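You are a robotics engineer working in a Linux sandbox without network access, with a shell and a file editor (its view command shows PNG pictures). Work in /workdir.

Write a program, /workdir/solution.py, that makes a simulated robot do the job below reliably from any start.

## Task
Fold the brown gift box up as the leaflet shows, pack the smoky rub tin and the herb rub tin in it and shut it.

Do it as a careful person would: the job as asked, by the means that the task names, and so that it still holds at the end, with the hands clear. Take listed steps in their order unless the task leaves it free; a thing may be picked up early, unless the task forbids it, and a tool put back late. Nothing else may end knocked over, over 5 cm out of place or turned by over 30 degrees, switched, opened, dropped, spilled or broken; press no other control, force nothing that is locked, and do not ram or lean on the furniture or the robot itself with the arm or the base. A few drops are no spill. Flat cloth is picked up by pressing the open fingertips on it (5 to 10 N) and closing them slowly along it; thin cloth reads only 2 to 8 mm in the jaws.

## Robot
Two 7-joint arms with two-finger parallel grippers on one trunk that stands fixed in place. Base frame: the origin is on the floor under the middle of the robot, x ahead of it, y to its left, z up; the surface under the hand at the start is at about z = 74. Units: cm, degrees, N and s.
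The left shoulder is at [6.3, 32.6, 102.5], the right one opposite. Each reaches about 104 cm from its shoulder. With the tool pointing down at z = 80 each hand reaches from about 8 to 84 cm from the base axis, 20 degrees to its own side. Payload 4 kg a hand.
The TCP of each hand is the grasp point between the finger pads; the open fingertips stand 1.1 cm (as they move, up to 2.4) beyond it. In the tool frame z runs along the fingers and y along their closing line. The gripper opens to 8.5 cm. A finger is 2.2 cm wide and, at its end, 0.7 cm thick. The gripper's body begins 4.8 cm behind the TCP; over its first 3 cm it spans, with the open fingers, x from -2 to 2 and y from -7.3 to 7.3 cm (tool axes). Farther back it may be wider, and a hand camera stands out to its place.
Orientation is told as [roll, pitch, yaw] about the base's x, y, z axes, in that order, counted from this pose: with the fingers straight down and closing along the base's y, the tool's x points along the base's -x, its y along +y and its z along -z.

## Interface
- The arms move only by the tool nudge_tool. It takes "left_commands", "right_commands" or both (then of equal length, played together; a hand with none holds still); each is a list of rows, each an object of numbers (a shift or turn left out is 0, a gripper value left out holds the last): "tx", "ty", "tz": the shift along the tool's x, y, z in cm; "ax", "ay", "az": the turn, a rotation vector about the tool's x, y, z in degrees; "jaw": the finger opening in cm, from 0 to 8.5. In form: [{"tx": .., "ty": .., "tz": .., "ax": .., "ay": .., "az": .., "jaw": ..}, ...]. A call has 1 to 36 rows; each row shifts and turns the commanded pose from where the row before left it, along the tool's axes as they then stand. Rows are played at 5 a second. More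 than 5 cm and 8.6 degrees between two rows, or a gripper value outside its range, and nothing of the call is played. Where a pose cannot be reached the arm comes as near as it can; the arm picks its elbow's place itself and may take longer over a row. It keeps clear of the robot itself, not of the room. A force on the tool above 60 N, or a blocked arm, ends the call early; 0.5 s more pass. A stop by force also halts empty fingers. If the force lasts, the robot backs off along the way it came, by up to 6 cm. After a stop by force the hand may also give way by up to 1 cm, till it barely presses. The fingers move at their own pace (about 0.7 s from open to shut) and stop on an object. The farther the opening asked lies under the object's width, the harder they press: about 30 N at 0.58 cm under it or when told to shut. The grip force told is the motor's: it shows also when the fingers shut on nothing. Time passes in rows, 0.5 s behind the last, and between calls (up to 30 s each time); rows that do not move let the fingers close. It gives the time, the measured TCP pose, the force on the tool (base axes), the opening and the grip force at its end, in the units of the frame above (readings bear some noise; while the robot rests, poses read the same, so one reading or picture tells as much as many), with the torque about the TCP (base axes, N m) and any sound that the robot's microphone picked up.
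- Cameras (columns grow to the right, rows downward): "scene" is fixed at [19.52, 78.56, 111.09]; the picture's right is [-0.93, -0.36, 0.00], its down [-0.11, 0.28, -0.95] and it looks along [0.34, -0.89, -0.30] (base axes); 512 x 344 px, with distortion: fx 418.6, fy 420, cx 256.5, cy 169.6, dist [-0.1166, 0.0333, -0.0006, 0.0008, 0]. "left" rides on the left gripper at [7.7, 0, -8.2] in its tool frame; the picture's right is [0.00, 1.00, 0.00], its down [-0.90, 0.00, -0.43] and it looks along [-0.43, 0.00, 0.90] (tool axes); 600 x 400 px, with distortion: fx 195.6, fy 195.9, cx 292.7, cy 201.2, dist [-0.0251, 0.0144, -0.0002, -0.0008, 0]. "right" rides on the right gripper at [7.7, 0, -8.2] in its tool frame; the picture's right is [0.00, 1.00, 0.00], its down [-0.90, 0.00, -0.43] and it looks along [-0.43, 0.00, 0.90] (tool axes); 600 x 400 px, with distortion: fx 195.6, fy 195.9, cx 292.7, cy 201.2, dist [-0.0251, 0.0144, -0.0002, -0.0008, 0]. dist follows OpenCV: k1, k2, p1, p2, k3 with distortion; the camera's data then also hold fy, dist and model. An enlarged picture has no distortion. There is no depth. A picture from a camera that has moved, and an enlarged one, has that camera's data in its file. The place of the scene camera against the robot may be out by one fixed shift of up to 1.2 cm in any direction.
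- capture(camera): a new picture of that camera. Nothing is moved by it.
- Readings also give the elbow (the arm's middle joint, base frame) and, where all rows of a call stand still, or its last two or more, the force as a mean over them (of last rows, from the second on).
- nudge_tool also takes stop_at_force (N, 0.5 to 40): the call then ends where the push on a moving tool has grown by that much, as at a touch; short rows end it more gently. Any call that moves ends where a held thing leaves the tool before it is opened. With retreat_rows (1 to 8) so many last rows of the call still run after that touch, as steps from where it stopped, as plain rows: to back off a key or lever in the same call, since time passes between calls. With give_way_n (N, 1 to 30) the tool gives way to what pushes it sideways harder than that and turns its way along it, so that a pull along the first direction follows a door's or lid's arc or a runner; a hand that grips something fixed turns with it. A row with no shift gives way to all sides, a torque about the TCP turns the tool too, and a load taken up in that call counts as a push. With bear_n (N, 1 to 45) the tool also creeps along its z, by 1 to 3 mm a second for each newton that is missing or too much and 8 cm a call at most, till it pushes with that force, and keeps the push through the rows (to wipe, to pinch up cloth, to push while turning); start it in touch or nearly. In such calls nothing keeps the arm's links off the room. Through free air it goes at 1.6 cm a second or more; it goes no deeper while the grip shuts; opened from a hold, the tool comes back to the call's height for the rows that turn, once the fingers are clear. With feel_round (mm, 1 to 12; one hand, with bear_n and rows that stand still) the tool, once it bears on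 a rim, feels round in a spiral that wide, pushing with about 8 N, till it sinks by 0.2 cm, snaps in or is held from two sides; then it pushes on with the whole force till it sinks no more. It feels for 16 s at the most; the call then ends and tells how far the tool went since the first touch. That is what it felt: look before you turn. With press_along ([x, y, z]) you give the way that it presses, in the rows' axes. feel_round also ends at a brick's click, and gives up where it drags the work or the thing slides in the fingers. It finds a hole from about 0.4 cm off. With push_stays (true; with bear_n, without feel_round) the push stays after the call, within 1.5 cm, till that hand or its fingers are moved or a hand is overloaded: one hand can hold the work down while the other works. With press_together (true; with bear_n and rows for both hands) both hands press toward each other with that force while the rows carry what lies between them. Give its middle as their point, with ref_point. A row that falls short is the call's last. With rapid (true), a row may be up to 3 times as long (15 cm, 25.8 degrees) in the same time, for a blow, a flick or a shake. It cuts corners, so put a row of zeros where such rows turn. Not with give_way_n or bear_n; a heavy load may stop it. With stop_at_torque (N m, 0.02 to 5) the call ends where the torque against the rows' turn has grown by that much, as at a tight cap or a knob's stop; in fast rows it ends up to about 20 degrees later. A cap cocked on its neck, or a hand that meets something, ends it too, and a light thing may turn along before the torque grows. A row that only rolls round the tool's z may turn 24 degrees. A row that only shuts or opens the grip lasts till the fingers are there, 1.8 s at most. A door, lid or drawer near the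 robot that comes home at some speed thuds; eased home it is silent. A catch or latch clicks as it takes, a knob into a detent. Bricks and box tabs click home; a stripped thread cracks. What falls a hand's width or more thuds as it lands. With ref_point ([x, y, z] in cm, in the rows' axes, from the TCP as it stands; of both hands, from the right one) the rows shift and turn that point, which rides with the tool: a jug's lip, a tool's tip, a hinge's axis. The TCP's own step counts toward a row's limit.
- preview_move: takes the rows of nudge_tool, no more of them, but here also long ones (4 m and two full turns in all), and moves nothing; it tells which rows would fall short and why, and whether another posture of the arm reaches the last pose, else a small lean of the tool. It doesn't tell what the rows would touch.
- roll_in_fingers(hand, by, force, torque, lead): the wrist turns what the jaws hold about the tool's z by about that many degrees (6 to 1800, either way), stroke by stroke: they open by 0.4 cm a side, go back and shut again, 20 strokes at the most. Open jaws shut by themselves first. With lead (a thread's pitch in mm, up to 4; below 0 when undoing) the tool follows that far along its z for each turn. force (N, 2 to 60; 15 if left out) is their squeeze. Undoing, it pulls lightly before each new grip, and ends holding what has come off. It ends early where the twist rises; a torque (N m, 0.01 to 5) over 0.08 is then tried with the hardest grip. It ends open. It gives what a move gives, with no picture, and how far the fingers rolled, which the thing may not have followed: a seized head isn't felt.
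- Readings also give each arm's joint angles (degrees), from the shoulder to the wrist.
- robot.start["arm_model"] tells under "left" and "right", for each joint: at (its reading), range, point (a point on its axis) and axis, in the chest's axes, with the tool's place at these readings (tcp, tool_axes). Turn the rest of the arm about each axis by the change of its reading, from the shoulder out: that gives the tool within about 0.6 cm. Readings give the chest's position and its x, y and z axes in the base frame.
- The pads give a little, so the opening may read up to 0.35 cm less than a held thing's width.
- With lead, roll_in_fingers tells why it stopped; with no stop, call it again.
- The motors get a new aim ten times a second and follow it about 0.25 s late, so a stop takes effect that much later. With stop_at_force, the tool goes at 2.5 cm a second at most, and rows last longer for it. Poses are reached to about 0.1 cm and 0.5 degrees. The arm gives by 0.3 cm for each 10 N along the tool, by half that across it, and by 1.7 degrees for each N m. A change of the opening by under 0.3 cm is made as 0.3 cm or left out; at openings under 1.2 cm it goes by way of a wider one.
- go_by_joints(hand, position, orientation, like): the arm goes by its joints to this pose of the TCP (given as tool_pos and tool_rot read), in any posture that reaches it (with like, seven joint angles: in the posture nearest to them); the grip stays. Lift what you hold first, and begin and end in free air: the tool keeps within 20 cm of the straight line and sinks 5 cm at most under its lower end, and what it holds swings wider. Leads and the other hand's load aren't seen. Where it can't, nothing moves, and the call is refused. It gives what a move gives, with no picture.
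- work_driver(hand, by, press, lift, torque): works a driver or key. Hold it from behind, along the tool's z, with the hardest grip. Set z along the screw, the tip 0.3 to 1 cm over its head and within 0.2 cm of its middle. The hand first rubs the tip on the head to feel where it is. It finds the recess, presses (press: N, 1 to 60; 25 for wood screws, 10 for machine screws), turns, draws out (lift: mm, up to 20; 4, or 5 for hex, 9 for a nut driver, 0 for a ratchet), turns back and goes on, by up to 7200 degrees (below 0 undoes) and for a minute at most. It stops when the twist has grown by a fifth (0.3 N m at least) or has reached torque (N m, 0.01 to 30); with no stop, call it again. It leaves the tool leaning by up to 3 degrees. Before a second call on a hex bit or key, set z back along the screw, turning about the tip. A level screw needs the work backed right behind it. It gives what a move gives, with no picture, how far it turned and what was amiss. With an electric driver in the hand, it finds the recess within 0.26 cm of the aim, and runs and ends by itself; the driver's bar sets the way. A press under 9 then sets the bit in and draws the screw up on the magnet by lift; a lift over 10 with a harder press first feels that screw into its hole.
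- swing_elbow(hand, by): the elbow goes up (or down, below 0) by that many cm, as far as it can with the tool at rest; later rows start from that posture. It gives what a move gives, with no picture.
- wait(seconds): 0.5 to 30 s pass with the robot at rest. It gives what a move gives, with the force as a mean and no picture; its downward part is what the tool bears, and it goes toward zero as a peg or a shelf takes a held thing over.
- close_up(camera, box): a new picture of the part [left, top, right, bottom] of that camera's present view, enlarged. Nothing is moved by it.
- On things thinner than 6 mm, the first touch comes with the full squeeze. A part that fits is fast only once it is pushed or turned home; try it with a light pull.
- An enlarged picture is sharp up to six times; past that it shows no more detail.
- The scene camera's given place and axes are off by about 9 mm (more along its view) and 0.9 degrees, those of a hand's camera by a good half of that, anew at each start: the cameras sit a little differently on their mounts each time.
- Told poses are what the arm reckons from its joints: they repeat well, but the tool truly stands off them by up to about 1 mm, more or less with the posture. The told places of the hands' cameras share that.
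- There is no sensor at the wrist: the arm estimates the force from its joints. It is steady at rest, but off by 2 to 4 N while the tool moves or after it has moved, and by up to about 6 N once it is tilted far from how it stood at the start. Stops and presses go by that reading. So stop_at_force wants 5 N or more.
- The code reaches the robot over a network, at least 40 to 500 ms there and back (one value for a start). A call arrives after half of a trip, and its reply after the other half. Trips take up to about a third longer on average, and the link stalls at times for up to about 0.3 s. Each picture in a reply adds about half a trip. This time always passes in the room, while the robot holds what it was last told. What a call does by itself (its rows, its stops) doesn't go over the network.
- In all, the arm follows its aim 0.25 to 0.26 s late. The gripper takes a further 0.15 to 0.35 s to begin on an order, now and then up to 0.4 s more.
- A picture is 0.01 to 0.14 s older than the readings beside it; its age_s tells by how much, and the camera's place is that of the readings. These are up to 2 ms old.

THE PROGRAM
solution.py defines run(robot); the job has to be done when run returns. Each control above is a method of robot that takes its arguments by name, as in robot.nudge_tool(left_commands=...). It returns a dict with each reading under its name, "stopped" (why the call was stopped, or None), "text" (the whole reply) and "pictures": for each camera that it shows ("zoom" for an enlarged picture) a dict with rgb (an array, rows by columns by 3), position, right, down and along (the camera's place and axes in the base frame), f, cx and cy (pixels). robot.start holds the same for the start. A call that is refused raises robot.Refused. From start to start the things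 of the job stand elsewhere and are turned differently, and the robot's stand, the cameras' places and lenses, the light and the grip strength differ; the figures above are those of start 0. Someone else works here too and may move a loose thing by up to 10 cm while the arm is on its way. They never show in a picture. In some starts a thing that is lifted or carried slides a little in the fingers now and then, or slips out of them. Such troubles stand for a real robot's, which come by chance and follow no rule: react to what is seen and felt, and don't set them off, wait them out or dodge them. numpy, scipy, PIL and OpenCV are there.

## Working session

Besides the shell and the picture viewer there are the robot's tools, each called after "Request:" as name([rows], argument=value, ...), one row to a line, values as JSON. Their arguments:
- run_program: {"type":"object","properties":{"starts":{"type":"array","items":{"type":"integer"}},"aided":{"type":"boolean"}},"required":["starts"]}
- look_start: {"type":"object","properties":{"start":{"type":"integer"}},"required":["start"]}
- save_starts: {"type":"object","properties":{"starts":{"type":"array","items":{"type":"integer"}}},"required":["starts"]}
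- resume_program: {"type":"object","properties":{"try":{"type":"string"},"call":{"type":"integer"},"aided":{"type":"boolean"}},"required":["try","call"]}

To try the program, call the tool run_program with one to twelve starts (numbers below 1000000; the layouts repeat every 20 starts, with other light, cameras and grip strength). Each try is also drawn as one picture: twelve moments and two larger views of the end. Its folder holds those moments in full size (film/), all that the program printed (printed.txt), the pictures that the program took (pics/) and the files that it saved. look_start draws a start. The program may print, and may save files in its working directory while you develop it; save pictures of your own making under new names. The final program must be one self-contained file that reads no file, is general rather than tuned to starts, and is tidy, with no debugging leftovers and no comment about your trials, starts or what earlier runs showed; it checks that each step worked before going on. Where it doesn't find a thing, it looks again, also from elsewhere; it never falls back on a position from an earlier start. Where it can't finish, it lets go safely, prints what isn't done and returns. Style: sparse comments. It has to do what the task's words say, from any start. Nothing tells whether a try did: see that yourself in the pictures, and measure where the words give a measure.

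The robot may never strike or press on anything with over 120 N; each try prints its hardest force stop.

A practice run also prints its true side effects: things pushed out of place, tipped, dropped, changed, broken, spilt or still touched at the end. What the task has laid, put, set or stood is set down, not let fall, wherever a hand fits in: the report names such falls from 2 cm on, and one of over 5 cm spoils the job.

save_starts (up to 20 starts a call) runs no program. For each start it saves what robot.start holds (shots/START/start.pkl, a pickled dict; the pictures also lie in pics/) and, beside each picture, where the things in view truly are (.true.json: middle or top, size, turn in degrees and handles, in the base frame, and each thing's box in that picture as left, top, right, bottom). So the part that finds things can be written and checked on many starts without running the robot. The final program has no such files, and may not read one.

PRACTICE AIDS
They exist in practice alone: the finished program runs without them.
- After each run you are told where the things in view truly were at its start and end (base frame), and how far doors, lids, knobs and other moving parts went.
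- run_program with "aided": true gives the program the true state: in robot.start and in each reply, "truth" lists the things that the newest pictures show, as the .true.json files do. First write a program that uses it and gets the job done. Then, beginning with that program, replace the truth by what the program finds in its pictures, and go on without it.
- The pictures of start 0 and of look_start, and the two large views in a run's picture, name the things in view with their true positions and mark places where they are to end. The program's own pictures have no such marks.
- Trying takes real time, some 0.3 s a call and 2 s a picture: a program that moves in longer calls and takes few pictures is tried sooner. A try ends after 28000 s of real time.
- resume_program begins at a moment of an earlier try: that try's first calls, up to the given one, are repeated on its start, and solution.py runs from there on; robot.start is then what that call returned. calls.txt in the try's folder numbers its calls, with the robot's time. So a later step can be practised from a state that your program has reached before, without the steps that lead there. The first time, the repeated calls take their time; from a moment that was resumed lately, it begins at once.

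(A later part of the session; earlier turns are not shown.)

View /workdir/tmp/all_scene.png

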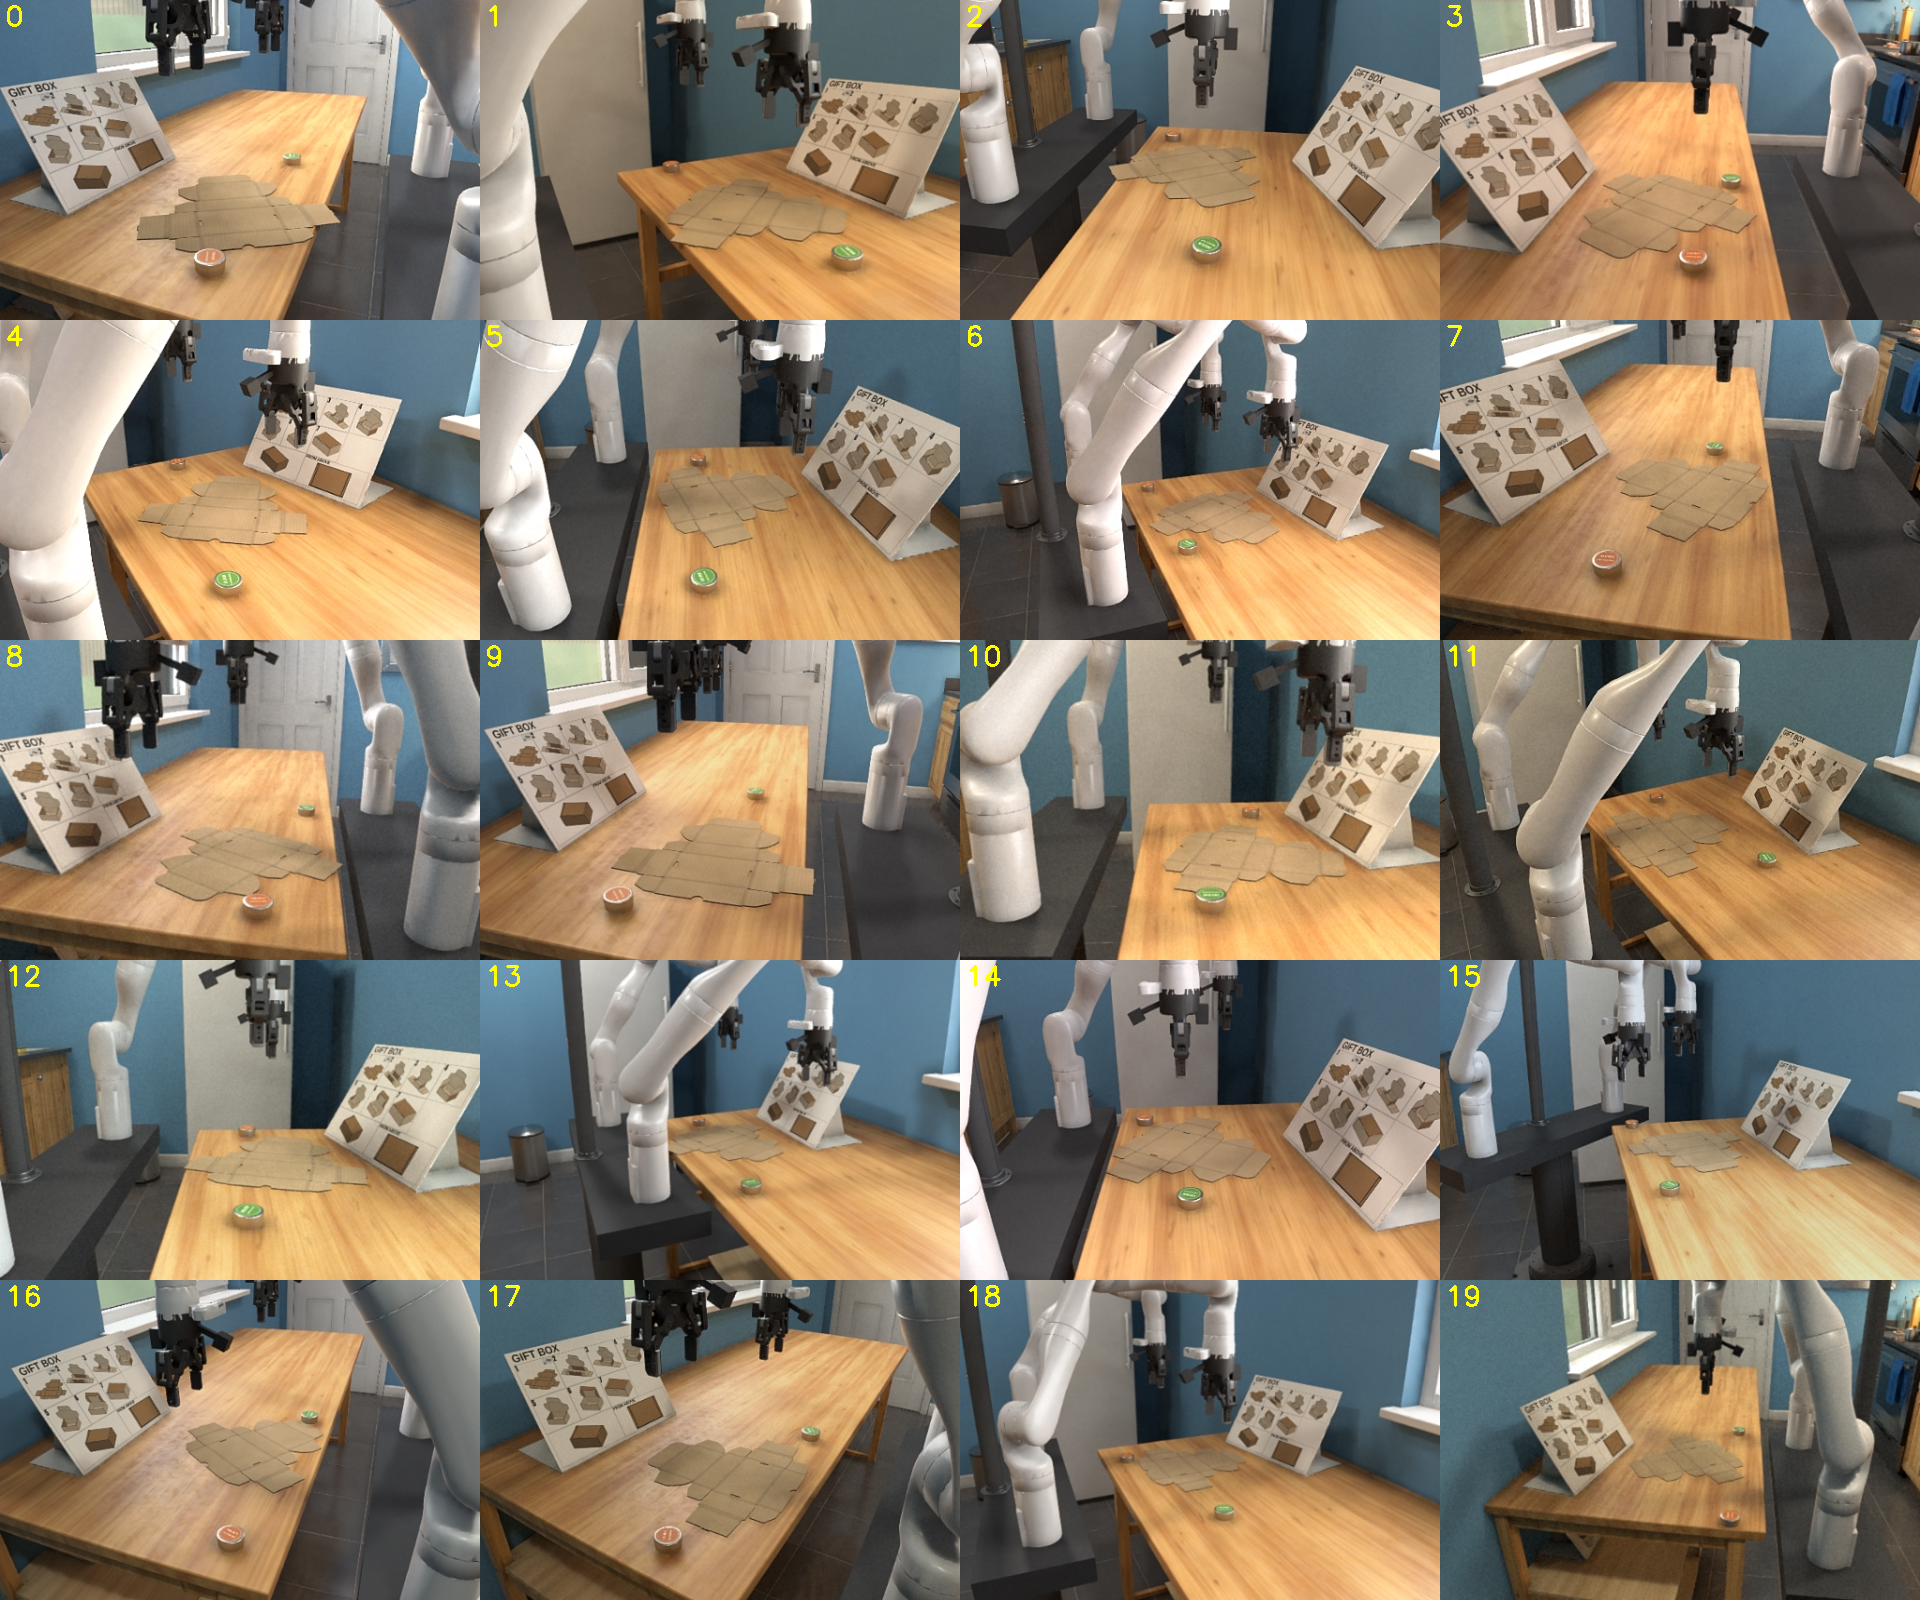

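View /workdir/tmp/all_left.png

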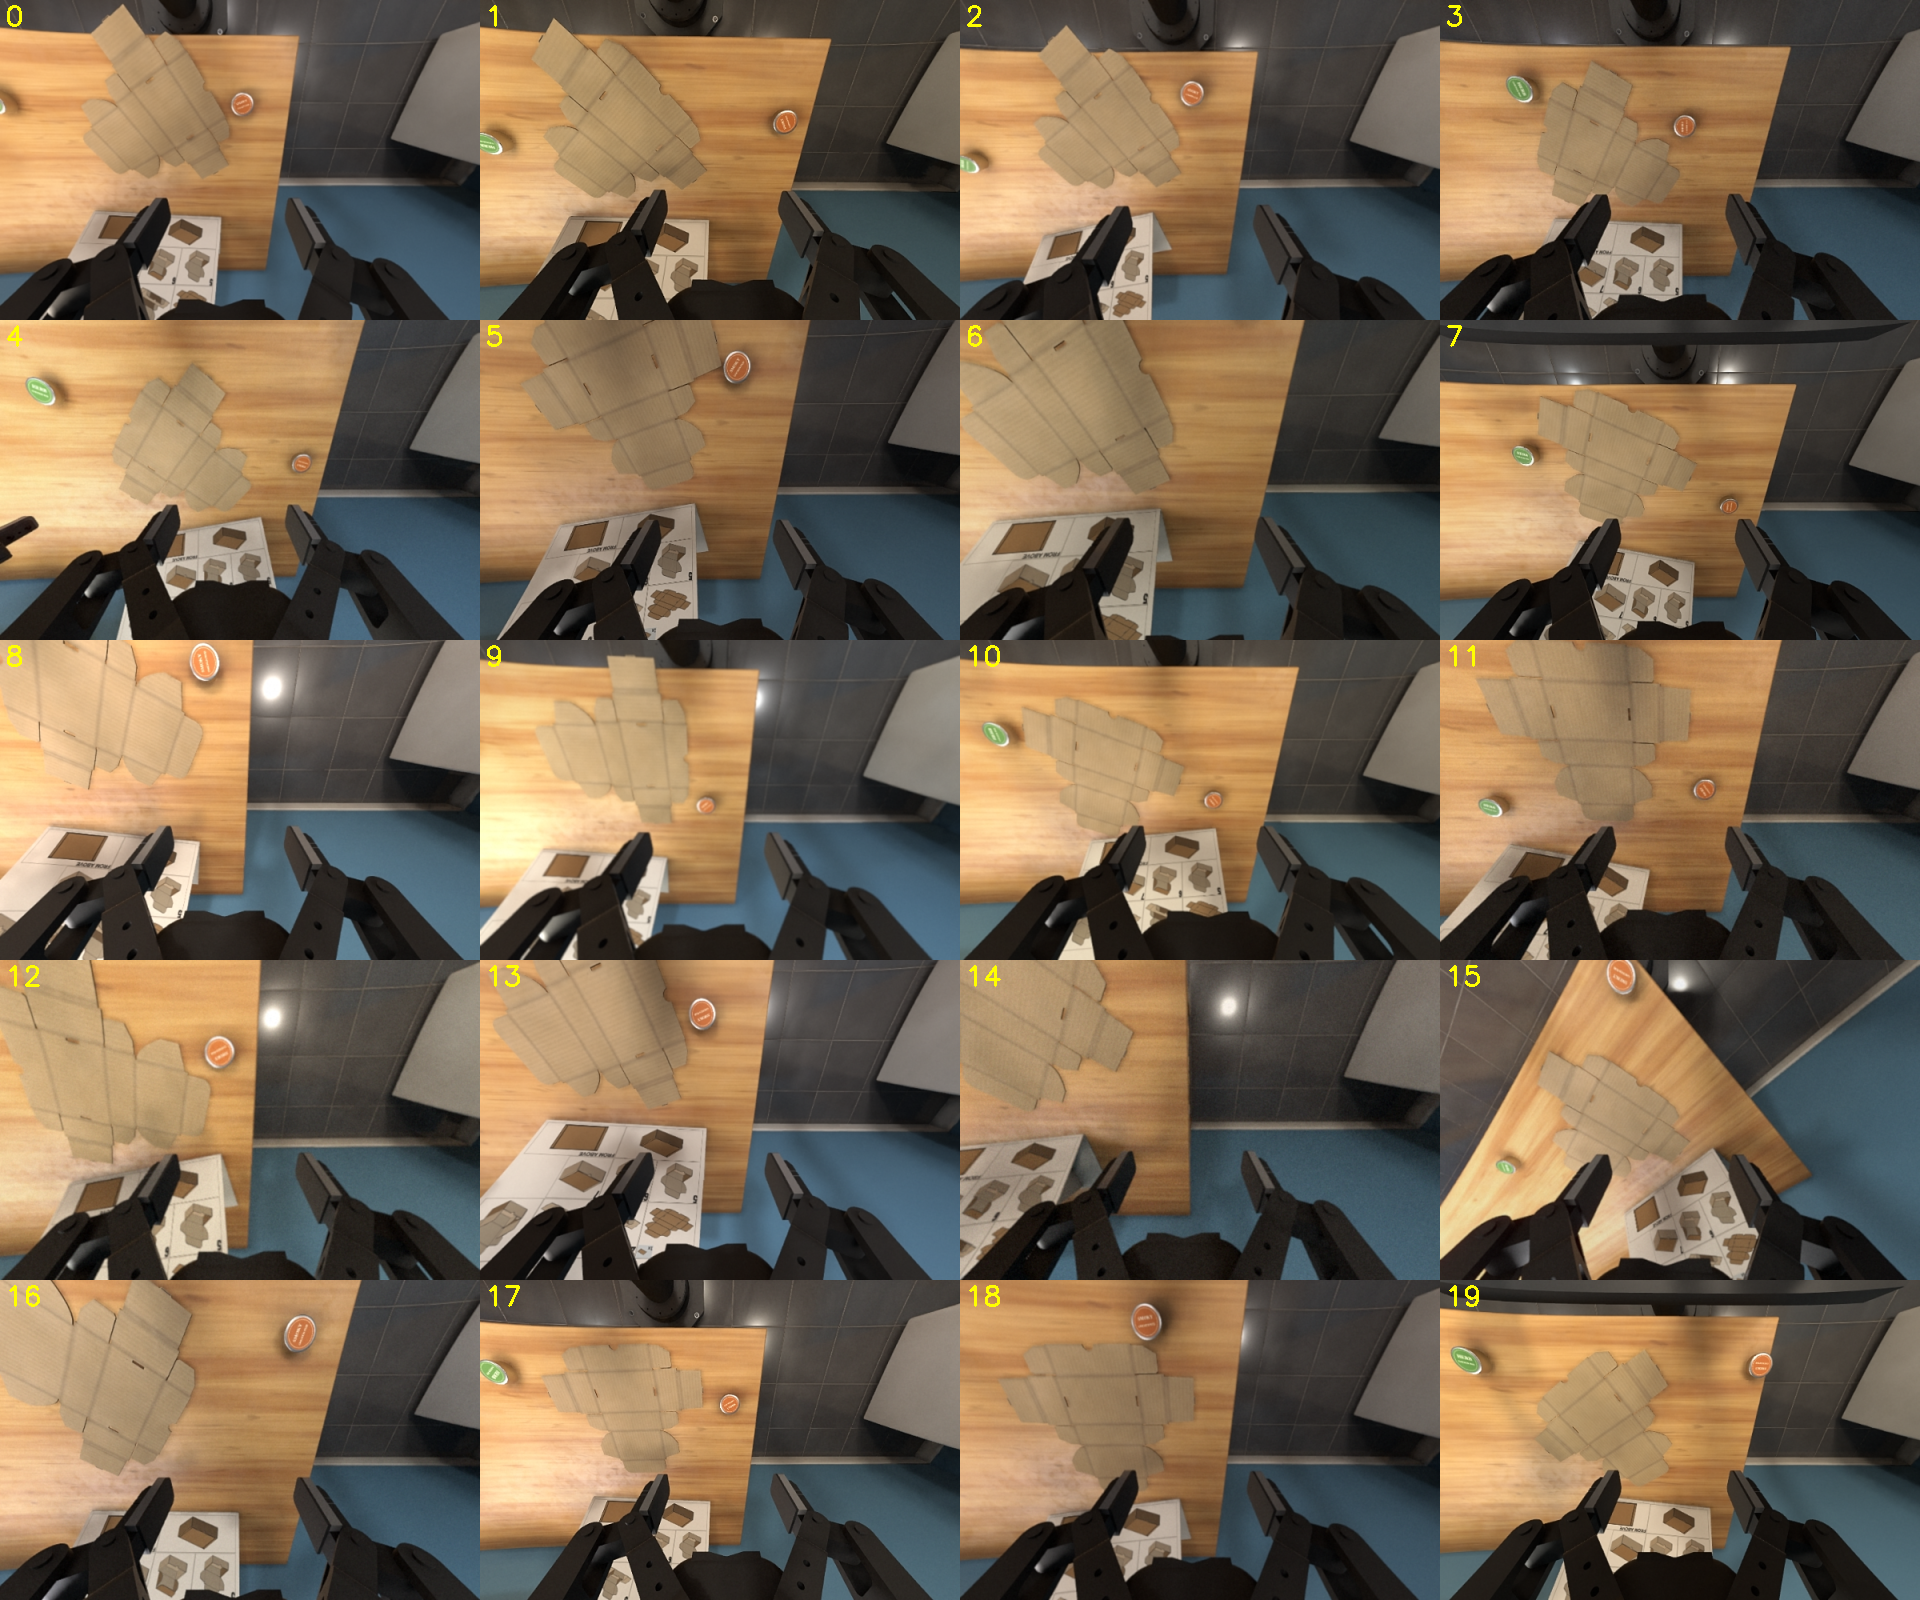

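Request:
run_program(starts=[0], aided=true)

```text
start 0: the program ran to its end; ended at 7 s after 9 calls; force stops 0; side effects: none; picture: runs/002_start0/film.png
truly, at the start (base frame, cm): brown gift box middle [44.9, 11.0, 74.1], turned -150.0 degrees; smoky rub tin middle [43.3, 28.3, 75.2], turned 111.0 degrees; brown gift box inside top [45.1, 10.7, 74.3], turned -150.0 degrees; herb rub tin middle [43.3, -27.6, 75.2], turned -75.0 degrees; brown gift box left front ear middle [49.9, 22.9, 74.1], turned to -0.0 degrees (shut 90.0, open 0.0); brown gift box right lid wing middle [44.8, -7.1, 74.1], turned to 0.0 degrees (shut 90.0, open 0.0); brown gift box front wall middle [41.0, 17.9, 74.1], turned to 0.0 degrees (shut 90.0, open 0.0); brown gift box left outer wall middle [54.5, 16.6, 74.1], turned to -0.0 degrees (shut 90.0, open 0.0); brown gift box left wall top middle [57.2, 18.1, 74.1], turned to -0.0 degrees (shut 90.0, open 0.0); brown gift box right back ear middle [39.9, -0.8, 74.1], turned to 0.0 degrees (shut 90.0, open 0.0); brown gift box lid middle [52.7, -2.5, 74.1], turned to -0.0 degrees (shut 90.0, open 0.0); brown gift box left inner wall middle [59.8, 19.6, 74.1], turned to -0.0 degrees (shut 90.0, open 0.0); brown gift box tuck flap middle [56.4, -8.9, 74.1], turned to -0.0 degrees (shut 90.0, open 0.0); brown gift box back wall middle [48.9, 4.2, 74.1], turned to -0.0 degrees (shut 90.0, open 0.0); brown gift box left back ear middle [57.7, 9.4, 74.1], turned to 0.0 degrees (shut 90.0, open 0.0); brown gift box right outer wall middle [35.3, 5.5, 74.1], turned to -0.0 degrees (shut 90.0, open 0.0)
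truly, at the end (base frame, cm): brown gift box middle [44.9, 11.0, 74.1], turned -150.0 degrees; smoky rub tin middle [43.3, 28.3, 75.2], turned 111.0 degrees; brown gift box inside top [45.1, 10.7, 74.3], turned -150.0 degrees; herb rub tin middle [43.3, -27.6, 75.2], turned -75.0 degrees; brown gift box left front ear middle [49.9, 22.9, 74.1], turned to -0.0 degrees (shut 90.0, open 0.0); brown gift box right lid wing middle [44.8, -7.1, 74.1], turned to 0.0 degrees (shut 90.0, open 0.0); brown gift box front wall middle [41.0, 17.9, 74.1], turned to 0.0 degrees (shut 90.0, open 0.0); brown gift box left outer wall middle [54.5, 16.6, 74.1], turned to -0.0 degrees (shut 90.0, open 0.0); brown gift box left wall top middle [57.2, 18.1, 74.1], turned to -0.0 degrees (shut 90.0, open 0.0); brown gift box right back ear middle [39.9, -0.8, 74.1], turned to 0.0 degrees (shut 90.0, open 0.0); brown gift box lid middle [52.7, -2.5, 74.1], turned to -0.0 degrees (shut 90.0, open 0.0); brown gift box left inner wall middle [59.8, 19.6, 74.1], turned to -0.0 degrees (shut 90.0, open 0.0); brown gift box tuck flap middle [56.4, -8.9, 74.1], turned to -0.0 degrees (shut 90.0, open 0.0); brown gift box back wall middle [48.9, 4.2, 74.1], turned to -0.0 degrees (shut 90.0, open 0.0); brown gift box left back ear middle [57.7, 9.4, 74.1], turned to 0.0 degrees (shut 90.0, open 0.0); brown gift box right outer wall middle [35.3, 5.5, 74.1], turned to -0.0 degrees (shut 90.0, open 0.0)
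truly, parts that move: brown gift box left front ear turns from 90 (shut) to 0 (open) degrees: -0 at the start, -0 to -0 on the way, -0 at the end; brown gift box right lid wing turns from 90 (shut) to 0 (open) degrees: 0 at the start, 0 to 0 on the way, 0 at the end; brown gift box front wall turns from 90 (shut) to 0 (open) degrees: 0 at the start, 0 to 0 on the way, 0 at the end; brown gift box left outer wall turns from 90 (shut) to 0 (open) degrees: -0 at the start, -0 to -0 on the way, -0 at the end; brown gift box left wall top turns from 90 (shut) to 0 (open) degrees: -0 at the start, -0 to -0 on the way, -0 at the end; brown gift box right back ear turns from 90 (shut) to 0 (open) degrees: 0 at the start, 0 to 0 on the way, 0 at the end; brown gift box lid turns from 90 (shut) to 0 (open) degrees: -0 at the start, -0 to -0 on the way, -0 at the end; brown gift box left inner wall turns from 90 (shut) to 0 (open) degrees: -0 at the start, -0 to -0 on the way, -0 at the end
5.2], 'size': [5.1, 5.1, 2.4], 'yaw': -75.0, 'tilt': 0, 'foot_top_z': [74.0, 76.4]}, {'name': 'brown gift box left front ear', 'centre': [49.9, 22.9, 74.1], 'handles': [[51.6, 23.4, 74.1]], 'moves': 'turns', 'axis': [0.5, -0.87, 0.0], 'pivot': [47.8, 21.9, 74.1], 'now': -0.0, 'shut_open': [90.0, 0.0]}, {'name': 'brown gift box right lid wing', 'centre': [44.8, -7.1, 74.1], 'handles': [[43.8, -9.0, 74.1]], 'moves': 'turns', 'axis': [-0.5, 0.87, 0.0], 'pivot': [46.4, -6.0, 74.1], 'now': 0.0, 'shut_open': [90.0, 0.0]}, {'name': 'brown gift box front wall', 'centre': [41.0, 17.9, 74.1], 'moves': 'turns', 'axis': [0.87, 0.5, 0.0], 'pivot': [42.3, 15.5, 74.1], 'now': 0.0, 'shut_open': [90.0, 0.0]}, {'name': 'brown gift box left outer wall', 'centre': [54.5, 16.6, 74.1], 'moves': 'turns', 'axis': [0.5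, -0.87, 0.0], 'pivot': [52.1, 15.2, 74.1], 'now': -0.0, 'shut_open': [90.0, 0.0]}, {'name': 'brown gift box left wall top', 'centre': [57.2, 18.1, 74.1], 'moves': 'turns', 'axis': [0.5, -0.87, 0.0], 'pivot': [56.9, 18.0, 74.1], 'now': -0.0, 'shut_open': [90.0, 0.0]}, {'name': 'brown gift box right back ear', 'centre': [39.9, -0.8, 74.1], 'handles': [[38.3, -1.3, 74.1]], 'moves': 'turns', 'axis': [-0.5, 0.87, 0.0], 'pivot': [42.0, 0.1, 74.1], 'now': 0.0, 'shut_open': [90.0, 0.0]}, {'name': 'brown gift box lid', 'centre': [52.7, -2.5, 74.1], 'moves': 'turns', 'axis': [-0.87, -0.5, 0.0], 'pivot': [50.2, 1.8, 74.1], 'now': -0.0, 'shut_open': [90.0, 0.0]}, {'name': 'brown gift box left inner wall', 'centre': [59.8, 19.6, 74.1], 'handles': [[61.5, 20.6, 74.1]], 'moves': 'turns', 'axis': [0.5, -0.87, 0.0], 'pivot': [57.5, 18.3, 74.1], 'now': -0.0, 'shut_open': [90.0, 0.0]}, {'name': 'brown gift box tuck flap', 'centre': [56.4, -8.9, 74.1], 'handles': [[57.2, -10.3, 74.1]], 'moves': 'turns', 'axis': [-0.87, -0.5, 0.0], 'pivot': [55.2, -6.8, 74.1], 'now': -0.0, 'shut_open': [90.0, 0.0]}, {'name': 'brown gift box back wall', 'centre': [48.9, 4.2, 74.1], 'moves': 'turns', 'axis': [-0.87, -0.5, 0.0], 'pivot': [47.5, 6.6, 74.1], 'now': -0.0, 'shut_open': [90.0, 0.0]}, {'name': 'brown gift box left back ear', 'centre': [57.7, 9.4, 74.1], 'handles': [[58.9, 10.6, 74.1]], 'moves': 'turns', 'axis': [0.5, -0.87, 0.0], 'pivot': [55.8, 8.1, 74.1], 'now': 0.0, 'shut_open': [90.0, 0.0]}, {'name': 'brown gift box right outer wall', 'centre': [35.3, 5.5, 74.1], 'moves': 'turns', 'axis': [-0.5, 0.87, 0.0], 'pivot': [37.7, 6.9, 74.1], 'now': -0.0, 'shut_open': [90.0, 0.0]}], 'pictures': {}}
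```

```bash
cd /workdir; ls -R runs/002_start0; cat runs/002_start0/calls.txt; cut -c1-900 runs/002_start0/printed.txt | head -80; python3 -c "
from PIL import Image;import glob
for f in sorted(glob.glob('runs/002_start0/pics/*png')): print(f,Image.open(f).size)"
```

```text
runs/002_start0:
calls.txt
film
film.png
pics
printed.txt
solution.py

runs/002_start0/film:
00_0s.png
01_0s.png
02_0s.png
03_6s.png
04_6s.png
05_6s.png
06_6s.png
07_6s.png
08_6s.png
09_7s.png
10_7s.png
11_7s.png

runs/002_start0/pics:
000_left.json
000_left.png
000_right.json
000_right.png
000_scene.json
000_scene.png
001_zoom.json
001_zoom.png
002_zoom.json
002_zoom.png
003_zoom.json
003_zoom.png
004_zoom.json
004_zoom.png
005_zoom.json
005_zoom.png
006_zoom.json
006_zoom.png
007_zoom.json
007_zoom.png
1 0.2 s close_up
2 0.8 s close_up
3 1.4 s close_up
4 2.0 s close_up
5 2.7 s close_up
6 3.3 s close_up
7 3.9 s close_up
8 6.2 s nudge_tool
9 6.6 s preview_move
2.00 times; it has an f, cx and cy of its own
1.64 times; it has an f, cx and cy of its own
{'position': array([ 40.12,  25.93, 114.35]), 'right': array([5.0e-04, 1.0e+00, 2.6e-03]), 'down': array([ 0.9023, -0.0016,  0.4309]), 'along': array([ 0.4309,  0.0022, -0.9023]), 'f': 319.9, 'cx': 435.9, 'cy': 331.7, 'age_s': 0.044} (396, 600, 3)
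t: 6.2
left_tool_pos: [47.81, 25.94, 106.12]
left_tool_rot: [0.1, -0.1, 0.0]
left_ft_force: [0.1, 0.0, 0.0]
left_mean force: [0.07, 0.0, 0.02]
left_moment: [0.01, 0.01, 0.0]
left_grip_width: 0.0
left_grasp_force: 24.3
left_joint angles: [140.4, -45.4, 82.8, 86.5, 45.6, 97.7, 127.1]
left_elbow: [29.4, 50.99, 132.5]
right_tool_pos: [45.02, -9.29, 107.25]
right_tool_rot: [0.0, 0.0, 0.0]
right_ft_force: [0.0, 0.1, 0.0]
right_mean force: [0.05, 0.08, -0.02]
right_moment: [-0.02, 0.0, 0.0]
right_grip_width: 8.53
right_grasp_force: 0.0
right_joint angles: [15.9, 21.9, -23.3, 76.2, 8.6, 83.6, 141.4]
right_elbow: [21.0, -29.29, 141.61]
left joints allow a turn about the tool's z of: [60.0, -340.0]
chest position: [-0.0, -0.0, 102.47]
chest axes: [[1.0, 0.0, 0.0], [0.0, 1.0, 0.0], [0.0, 0.0, 1.0]]
dict_keys(['stopped', 'text', 't', 'left_tool_pos', 'left_tool_rot', 'left_ft_force', 'left_mean force', 'left_moment', 'left_grip_width', 'left_grasp_force', 'left_joint angles', 'left_elbow', 'right_tool_pos', 'right_tool_rot', 'right_ft_force', 'right_mean force', 'right_moment', 'right_grip_width', 'right_grasp_force', 'right_joint angles', 'right_elbow', "left joints allow a turn about the tool's z of", 'chest position', 'chest axes', 'truth', 'pictures']) dict_keys([])
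{'stopped': None, 'text': 'left hand would fall short: row 2 (row 2: joint 1 at its end (1 is at the shoulder); short by 51.1 cm and 0.0 degrees; no clear posture reaches the last pose from here)', 'left hand would fall short': 'row 2 (row 2: joint 1 at its end (1 is at the shoulder); short by 51.1 cm and 0.0 degrees; no clear posture reaches the last pose from here)', 'truth': [{'name': 'brown gift box', 'centre': [44.9, 11.0, 74.1], 'size': [16.6, 10.3, 0.3], 'yaw': -150.0, 'tilt': 0, 'foot_top_z': [74.0, 74.3]}, {'name': 'smoky rub tin', 'centre': [43.3, 28.3, 75.2], 'size': [5.1, 5.1, 2.4], 'yaw': 111.0, 'tilt': 0, 'foot_top_z': [74.0, 76.4]}, {'name': 'brown gift box inside', 'top': [45.1, 10.7, 74.3], 'size': [12.2, 7.6], 'yaw': -150.0}, {'name': 'herb rub tin', 'centre': [43.3, -27.6, 75.2], 'size': [5.1, 5.1, 2.4], 'yaw': -75.0, 'tilt': 0, 'foot_top_z': [74.0, 76.4]}, {'name': 'b
runs/002_start0/pics/000_left.png (600, 400)
runs/002_start0/pics/000_right.png (600, 400)
runs/002_start0/pics/000_scene.png (512, 344)
runs/002_start0/pics/001_zoom.png (512, 346)
runs/002_start0/pics/002_zoom.png (512, 346)
runs/002_start0/pics/003_zoom.png (512, 346)
runs/002_start0/pics/004_zoom.png (512, 346)
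runs/002_start0/pics/005_zoom.png (512, 346)
runs/002_start0/pics/006_zoom.png (512, 346)
runs/002_start0/pics/007_zoom.png (600, 396)
```

```bash
cd /workdir; python3 -c "
from PIL import Image;import glob,numpy as np
ims=[np.array(Image.open(f'runs/002_start0/pics/00{i}_zoom.png')) for i in range(1,7)]
Image.fromarray(np.vstack([np.hstack(ims[:3]),np.hstack(ims[3:])])).save('tmp/a.png')"
```

```text
(no output)
```

View /workdir/tmp/a.png

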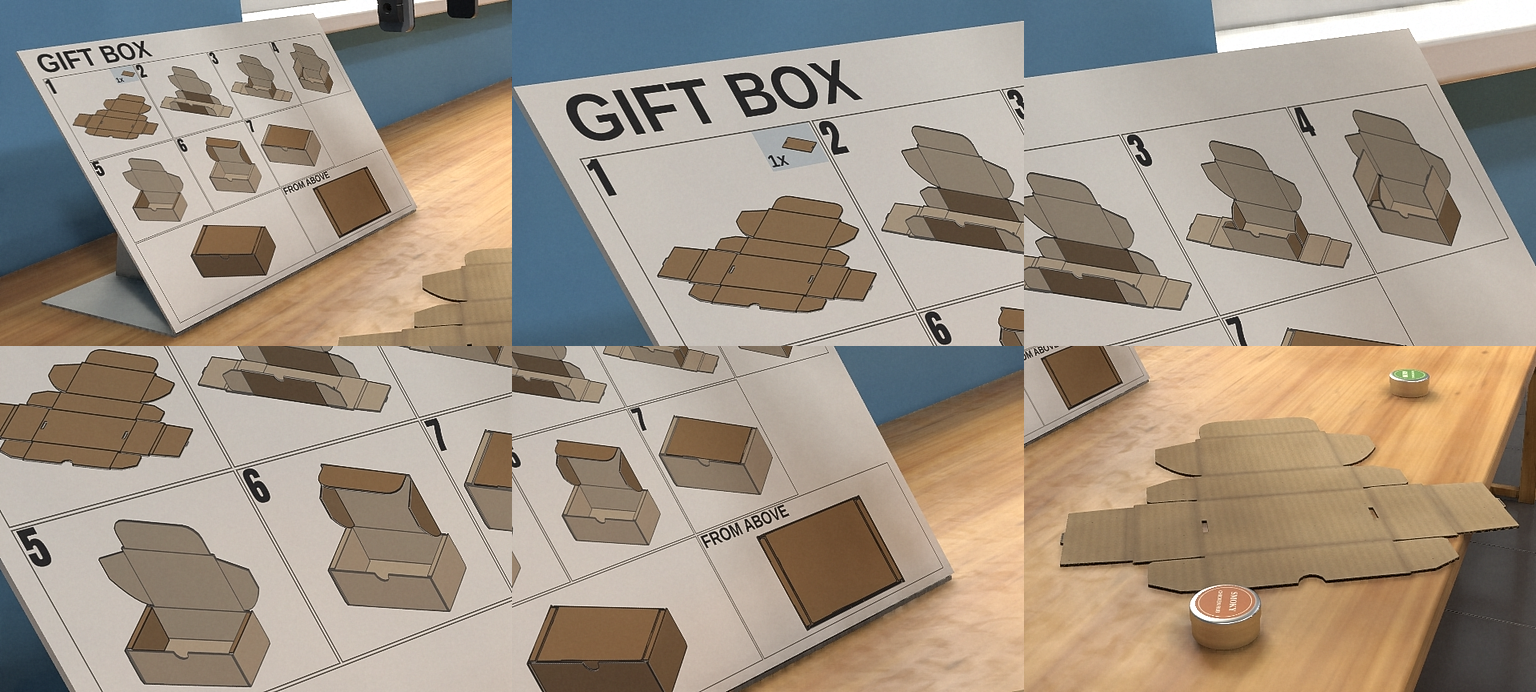

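View /workdir/runs/002_start0/film.png

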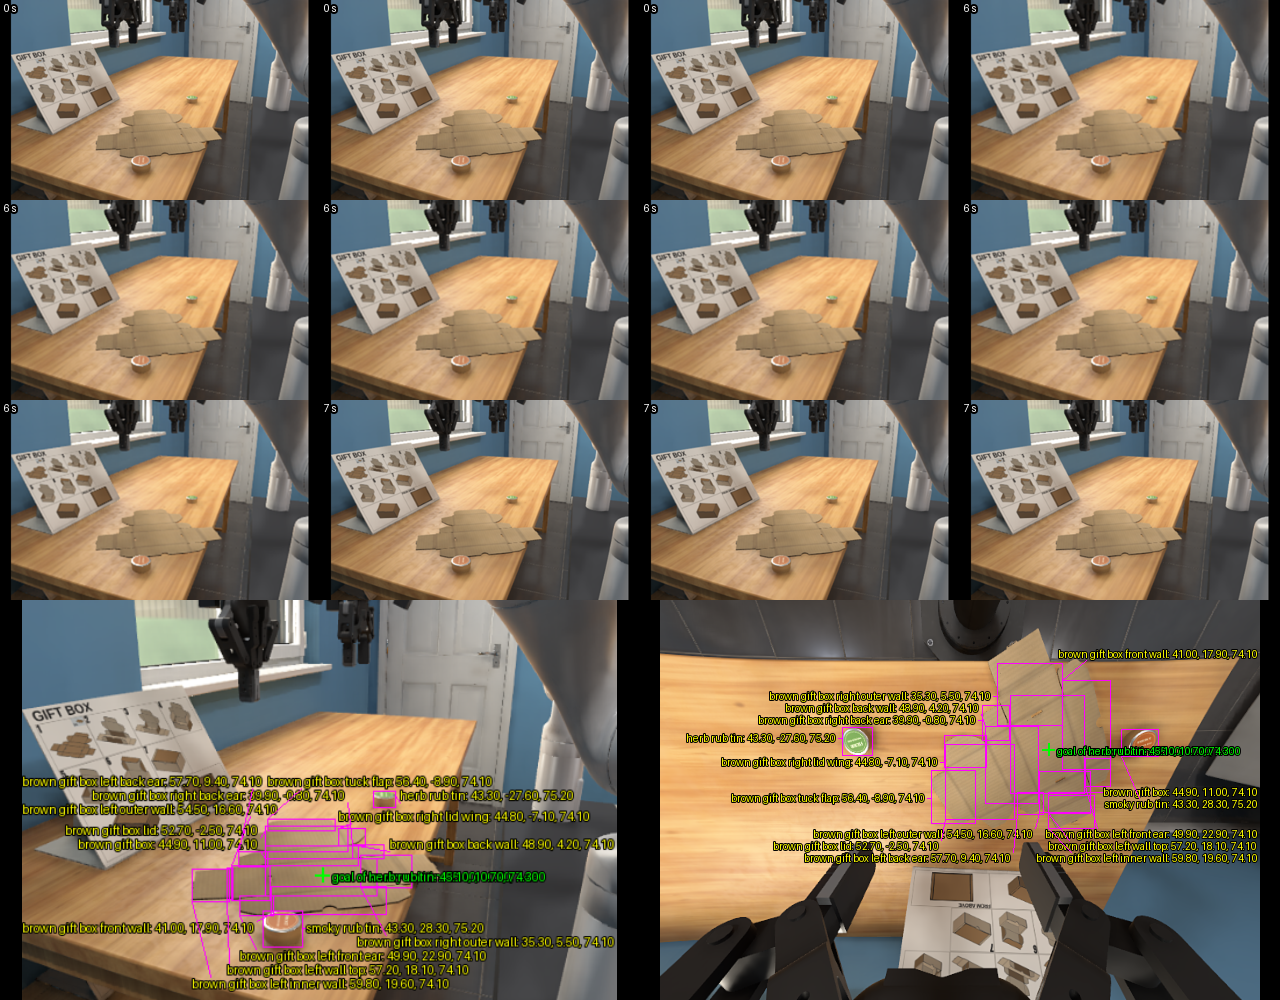

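```bash
cd /workdir; cat > tmp/geo.py <<'E'
import pickle,json,numpy as np
from collections import defaultdict
D=defaultdict(lambda:defaultdict(list))
for i in range(20):
    s=pickle.load(open(f'shots/{i}/start.pkl','rb'))
    T={}
    for cam in ['scene','left','right']:
        for t in json.load(open(f'shots/{i}/pics/000_{cam}.true.json'))['things']: T[t['name']]=t
    b=T['brown gift box']; c=np.array(b['centre'][:2])
    d=np.array(T['brown gift box tuck flap']['centre'][:2])-c
    a=np.arctan2(d[1],d[0])-np.pi/2
    R=np.array([[np.cos(a),-np.sin(a)],[np.sin(a),np.cos(a)]])
    for n,t in T.items():
        for k in ['centre','pivot','top']:
            if k in t and 'gift' in n: D[n][k].append(R.T@(np.array(t[k][:2])-c))
        if 'handles' in t: D[n]['h'].append(R.T@(np.array(t['handles'][0][:2])-c))
    out=[i]
    for side in ['left','right']:
        p=s['pictures'][side]
        from scipy.spatial.transform import Rotation as Ro
        Rt=Ro.from_euler('xyz',s[side+'_tool_rot'],degrees=True).as_matrix()@np.diag([-1,1,-1.])
        out+= [np.round(Rt.T@(p['position']-s[side+'_tool_pos']),1).tolist(), np.round(Rt.T@p['along'],2).tolist(),p['f']]
    out+=[s['left_tool_rot'],s['right_tool_rot'],s['chest position'],np.round(s['arm_model']['left']['point'][0],1).tolist(),np.round(s['pictures']['scene']['position']).tolist(),s['pictures']['scene']['f']]
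    print(*out)
for n in D:
    print(n,{k:np.round(np.mean(v,0),2).tolist() for k,v in D[n].items()},len(list(D[n].values())[0]))
E
python3 tmp/geo.py; python3 -c "
import pickle
for i in range(20):
    s=pickle.load(open(f'shots/{i}/start.pkl','rb')); print(i,s['left_joint angles'],s['right_joint angles'])"
```

```text
0 [7.7, 0.0, -8.2] [-0.43, 0.0, 0.9] 195.6 [7.7, -0.1, -8.1] [-0.43, 0.0, 0.9] 195.6 [0.1, -0.1, 0.0] [0.0, 0.0, 0.0] [-0.0, -0.0, 102.47] [6.0, 33.0, -12.8] [20.0, 79.0, 111.0] 418.6
1 [7.7, -0.0, -8.2] [-0.43, 0.0, 0.9] 195.6 [7.7, 0.1, -8.1] [-0.43, 0.0, 0.9] 195.6 [0.0, 0.0, 0.1] [0.1, 0.1, 0.0] [0.0, -0.0, 102.48] [6.0, 33.0, -12.8] [11.0, -73.0, 108.0] 418.6
2 [7.7, 0.0, -8.2] [-0.43, -0.0, 0.9] 195.6 [7.8, 0.0, -8.1] [-0.43, -0.0, 0.9] 195.6 [0.1, 0.0, 0.1] [0.0, 0.0, 0.0] [0.01, 0.0, 102.48] [6.0, 33.0, -12.8] [60.0, -102.0, 113.0] 409.3
3 [7.7, -0.0, -8.2] [-0.43, -0.0, 0.9] 195.6 [7.6, 0.1, -8.1] [-0.43, 0.0, 0.9] 195.6 [0.0, 0.0, 0.1] [0.0, 0.0, 0.0] [-0.01, -0.03, 102.48] [6.0, 33.0, -12.8] [42.0, 70.0, 119.0] 410.6
0 [140.4, -45.4, 82.8, 86.5, 45.6, 97.7, 127.1] [15.9, 21.9, -23.3, 76.2, 8.6, 83.6, 141.4]
1 [-4.4, 27.5, -34.1, 81.9, 15.6, 75.2, 149.3] [-13.6, 33.0, -48.9, 87.0, 25.5, 71.8, 141.2]
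2 [11.4, 20.9, -26.6, 79.9, 9.3, 81.4, 142.0] [-37.6, 38.9, -64.4, 85.5, 35.4, 77.8, 150.7]
3 [8.3, 22.7, -32.2, 82.4, 12.1, 78.3, 139.1] [-40.4, 33.0, -80.3, 85.2, 32.5, 88.8, 141.2]
4 [5.1, 18.4, -30.0, 84.4, 9.2, 79.7, 144.5] [-11.7, 32.6, -47.4, 85.2, 24.5, 72.9, 141.6]
5 [-9.4, 23.0, -33.4, 83.9, 12.8, 76.9, 155.2] [-19.1, 32.9, -57.2, 84.7, 27.8, 77.5, 140.2]
6 [-10.5, 33.4, -47.5, 84.2, 25.0, 73.3, 140.6] [-20.1, 35.1, -53.7, 82.2, 28.5, 76.9, 145.1]
7 [39.7, 17.1, -4.5, 83.5, 1.3, 79.5, 135.7] [17.6, 29.4, 55.3, 74.9, -23.9, 87.5, -144.9]
8 [21.9, 23.4, 38.9, 86.0, -14.9, 76.0, -161.8] [19.4, 21.6, -18.5, 75.0, 6.8, 84.4, 142.6]
9 [-0.6, 18.1, -36.2, 84.3, 10.7, 81.1, 144.0] [35.4, 27.6, 63.7, 80.5, -24.7, 86.7, -153.0]
10 [6.7, 18.6, -29.3, 81.2, 9.1, 82.4, 144.2] [34.4, 38.5, 72.7, 86.1, -36.8, 82.4, -140.5]
11 [-4.0, 31.8, -41.5, 77.1, 20.7, 78.7, 142.8] [-24.3, 33.8, -64.9, 84.0, 30.6, 81.5, 138.7]
12 [24.0, 26.6, 41.7, 91.4, -18.6, 69.2, -158.6] [10.1, 23.5, -30.8, 82.6, 12.1, 77.1, 138.5]
13 [-5.7, 27.6, -37.7, 78.2, 16.8, 79.7, 148.2] [-32.1, 39.6, -61.9, 82.0, 34.9, 79.0, 149.3]
14 [19.3, 33.8, 59.7, 82.1, -29.1, 80.5, -139.2] [41.5, 21.6, -4.4, 90.4, 1.9, 68.1, 133.9]
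15 [-14.3, 20.2, -34.1, 87.1, 11.5, 76.3, 159.1] [4.2, 33.4, -34.3, 73.4, 18.5, 78.6, 142.3]
16 [-2.0, 33.0, -38.4, 80.0, 20.6, 74.0, 142.2] [-30.6, 32.8, -72.2, 81.3, 31.1, 87.8, 140.2]
17 [-34.0, 22.6, -59.5, 85.0, 19.5, 83.4, 154.2] [-10.0, 32.9, -45.7, 85.1, 24.1, 72.1, 141.5]
18 [-4.4, 32.6, -41.7, 79.4, 21.7, 76.1, 142.0] [39.7, 36.5, 80.2, 90.9, -36.3, 83.4, -137.0]
19 [25.8, 19.6, -25.2, 83.1, 8.3, 79.1, 128.7] [10.1, 18.9, 48.0, 82.2, -14.0, 85.0, -142.6]Traceback (most recent call last):
  File "/workdir/tmp/geo.py", line 10, in <module>
    d=np.array(T['brown gift box tuck flap']['centre'][:2])-c
               ~^^^^^^^^^^^^^^^^^^^^^^^^^^^^
KeyError: 'brown gift box tuck flap'
```

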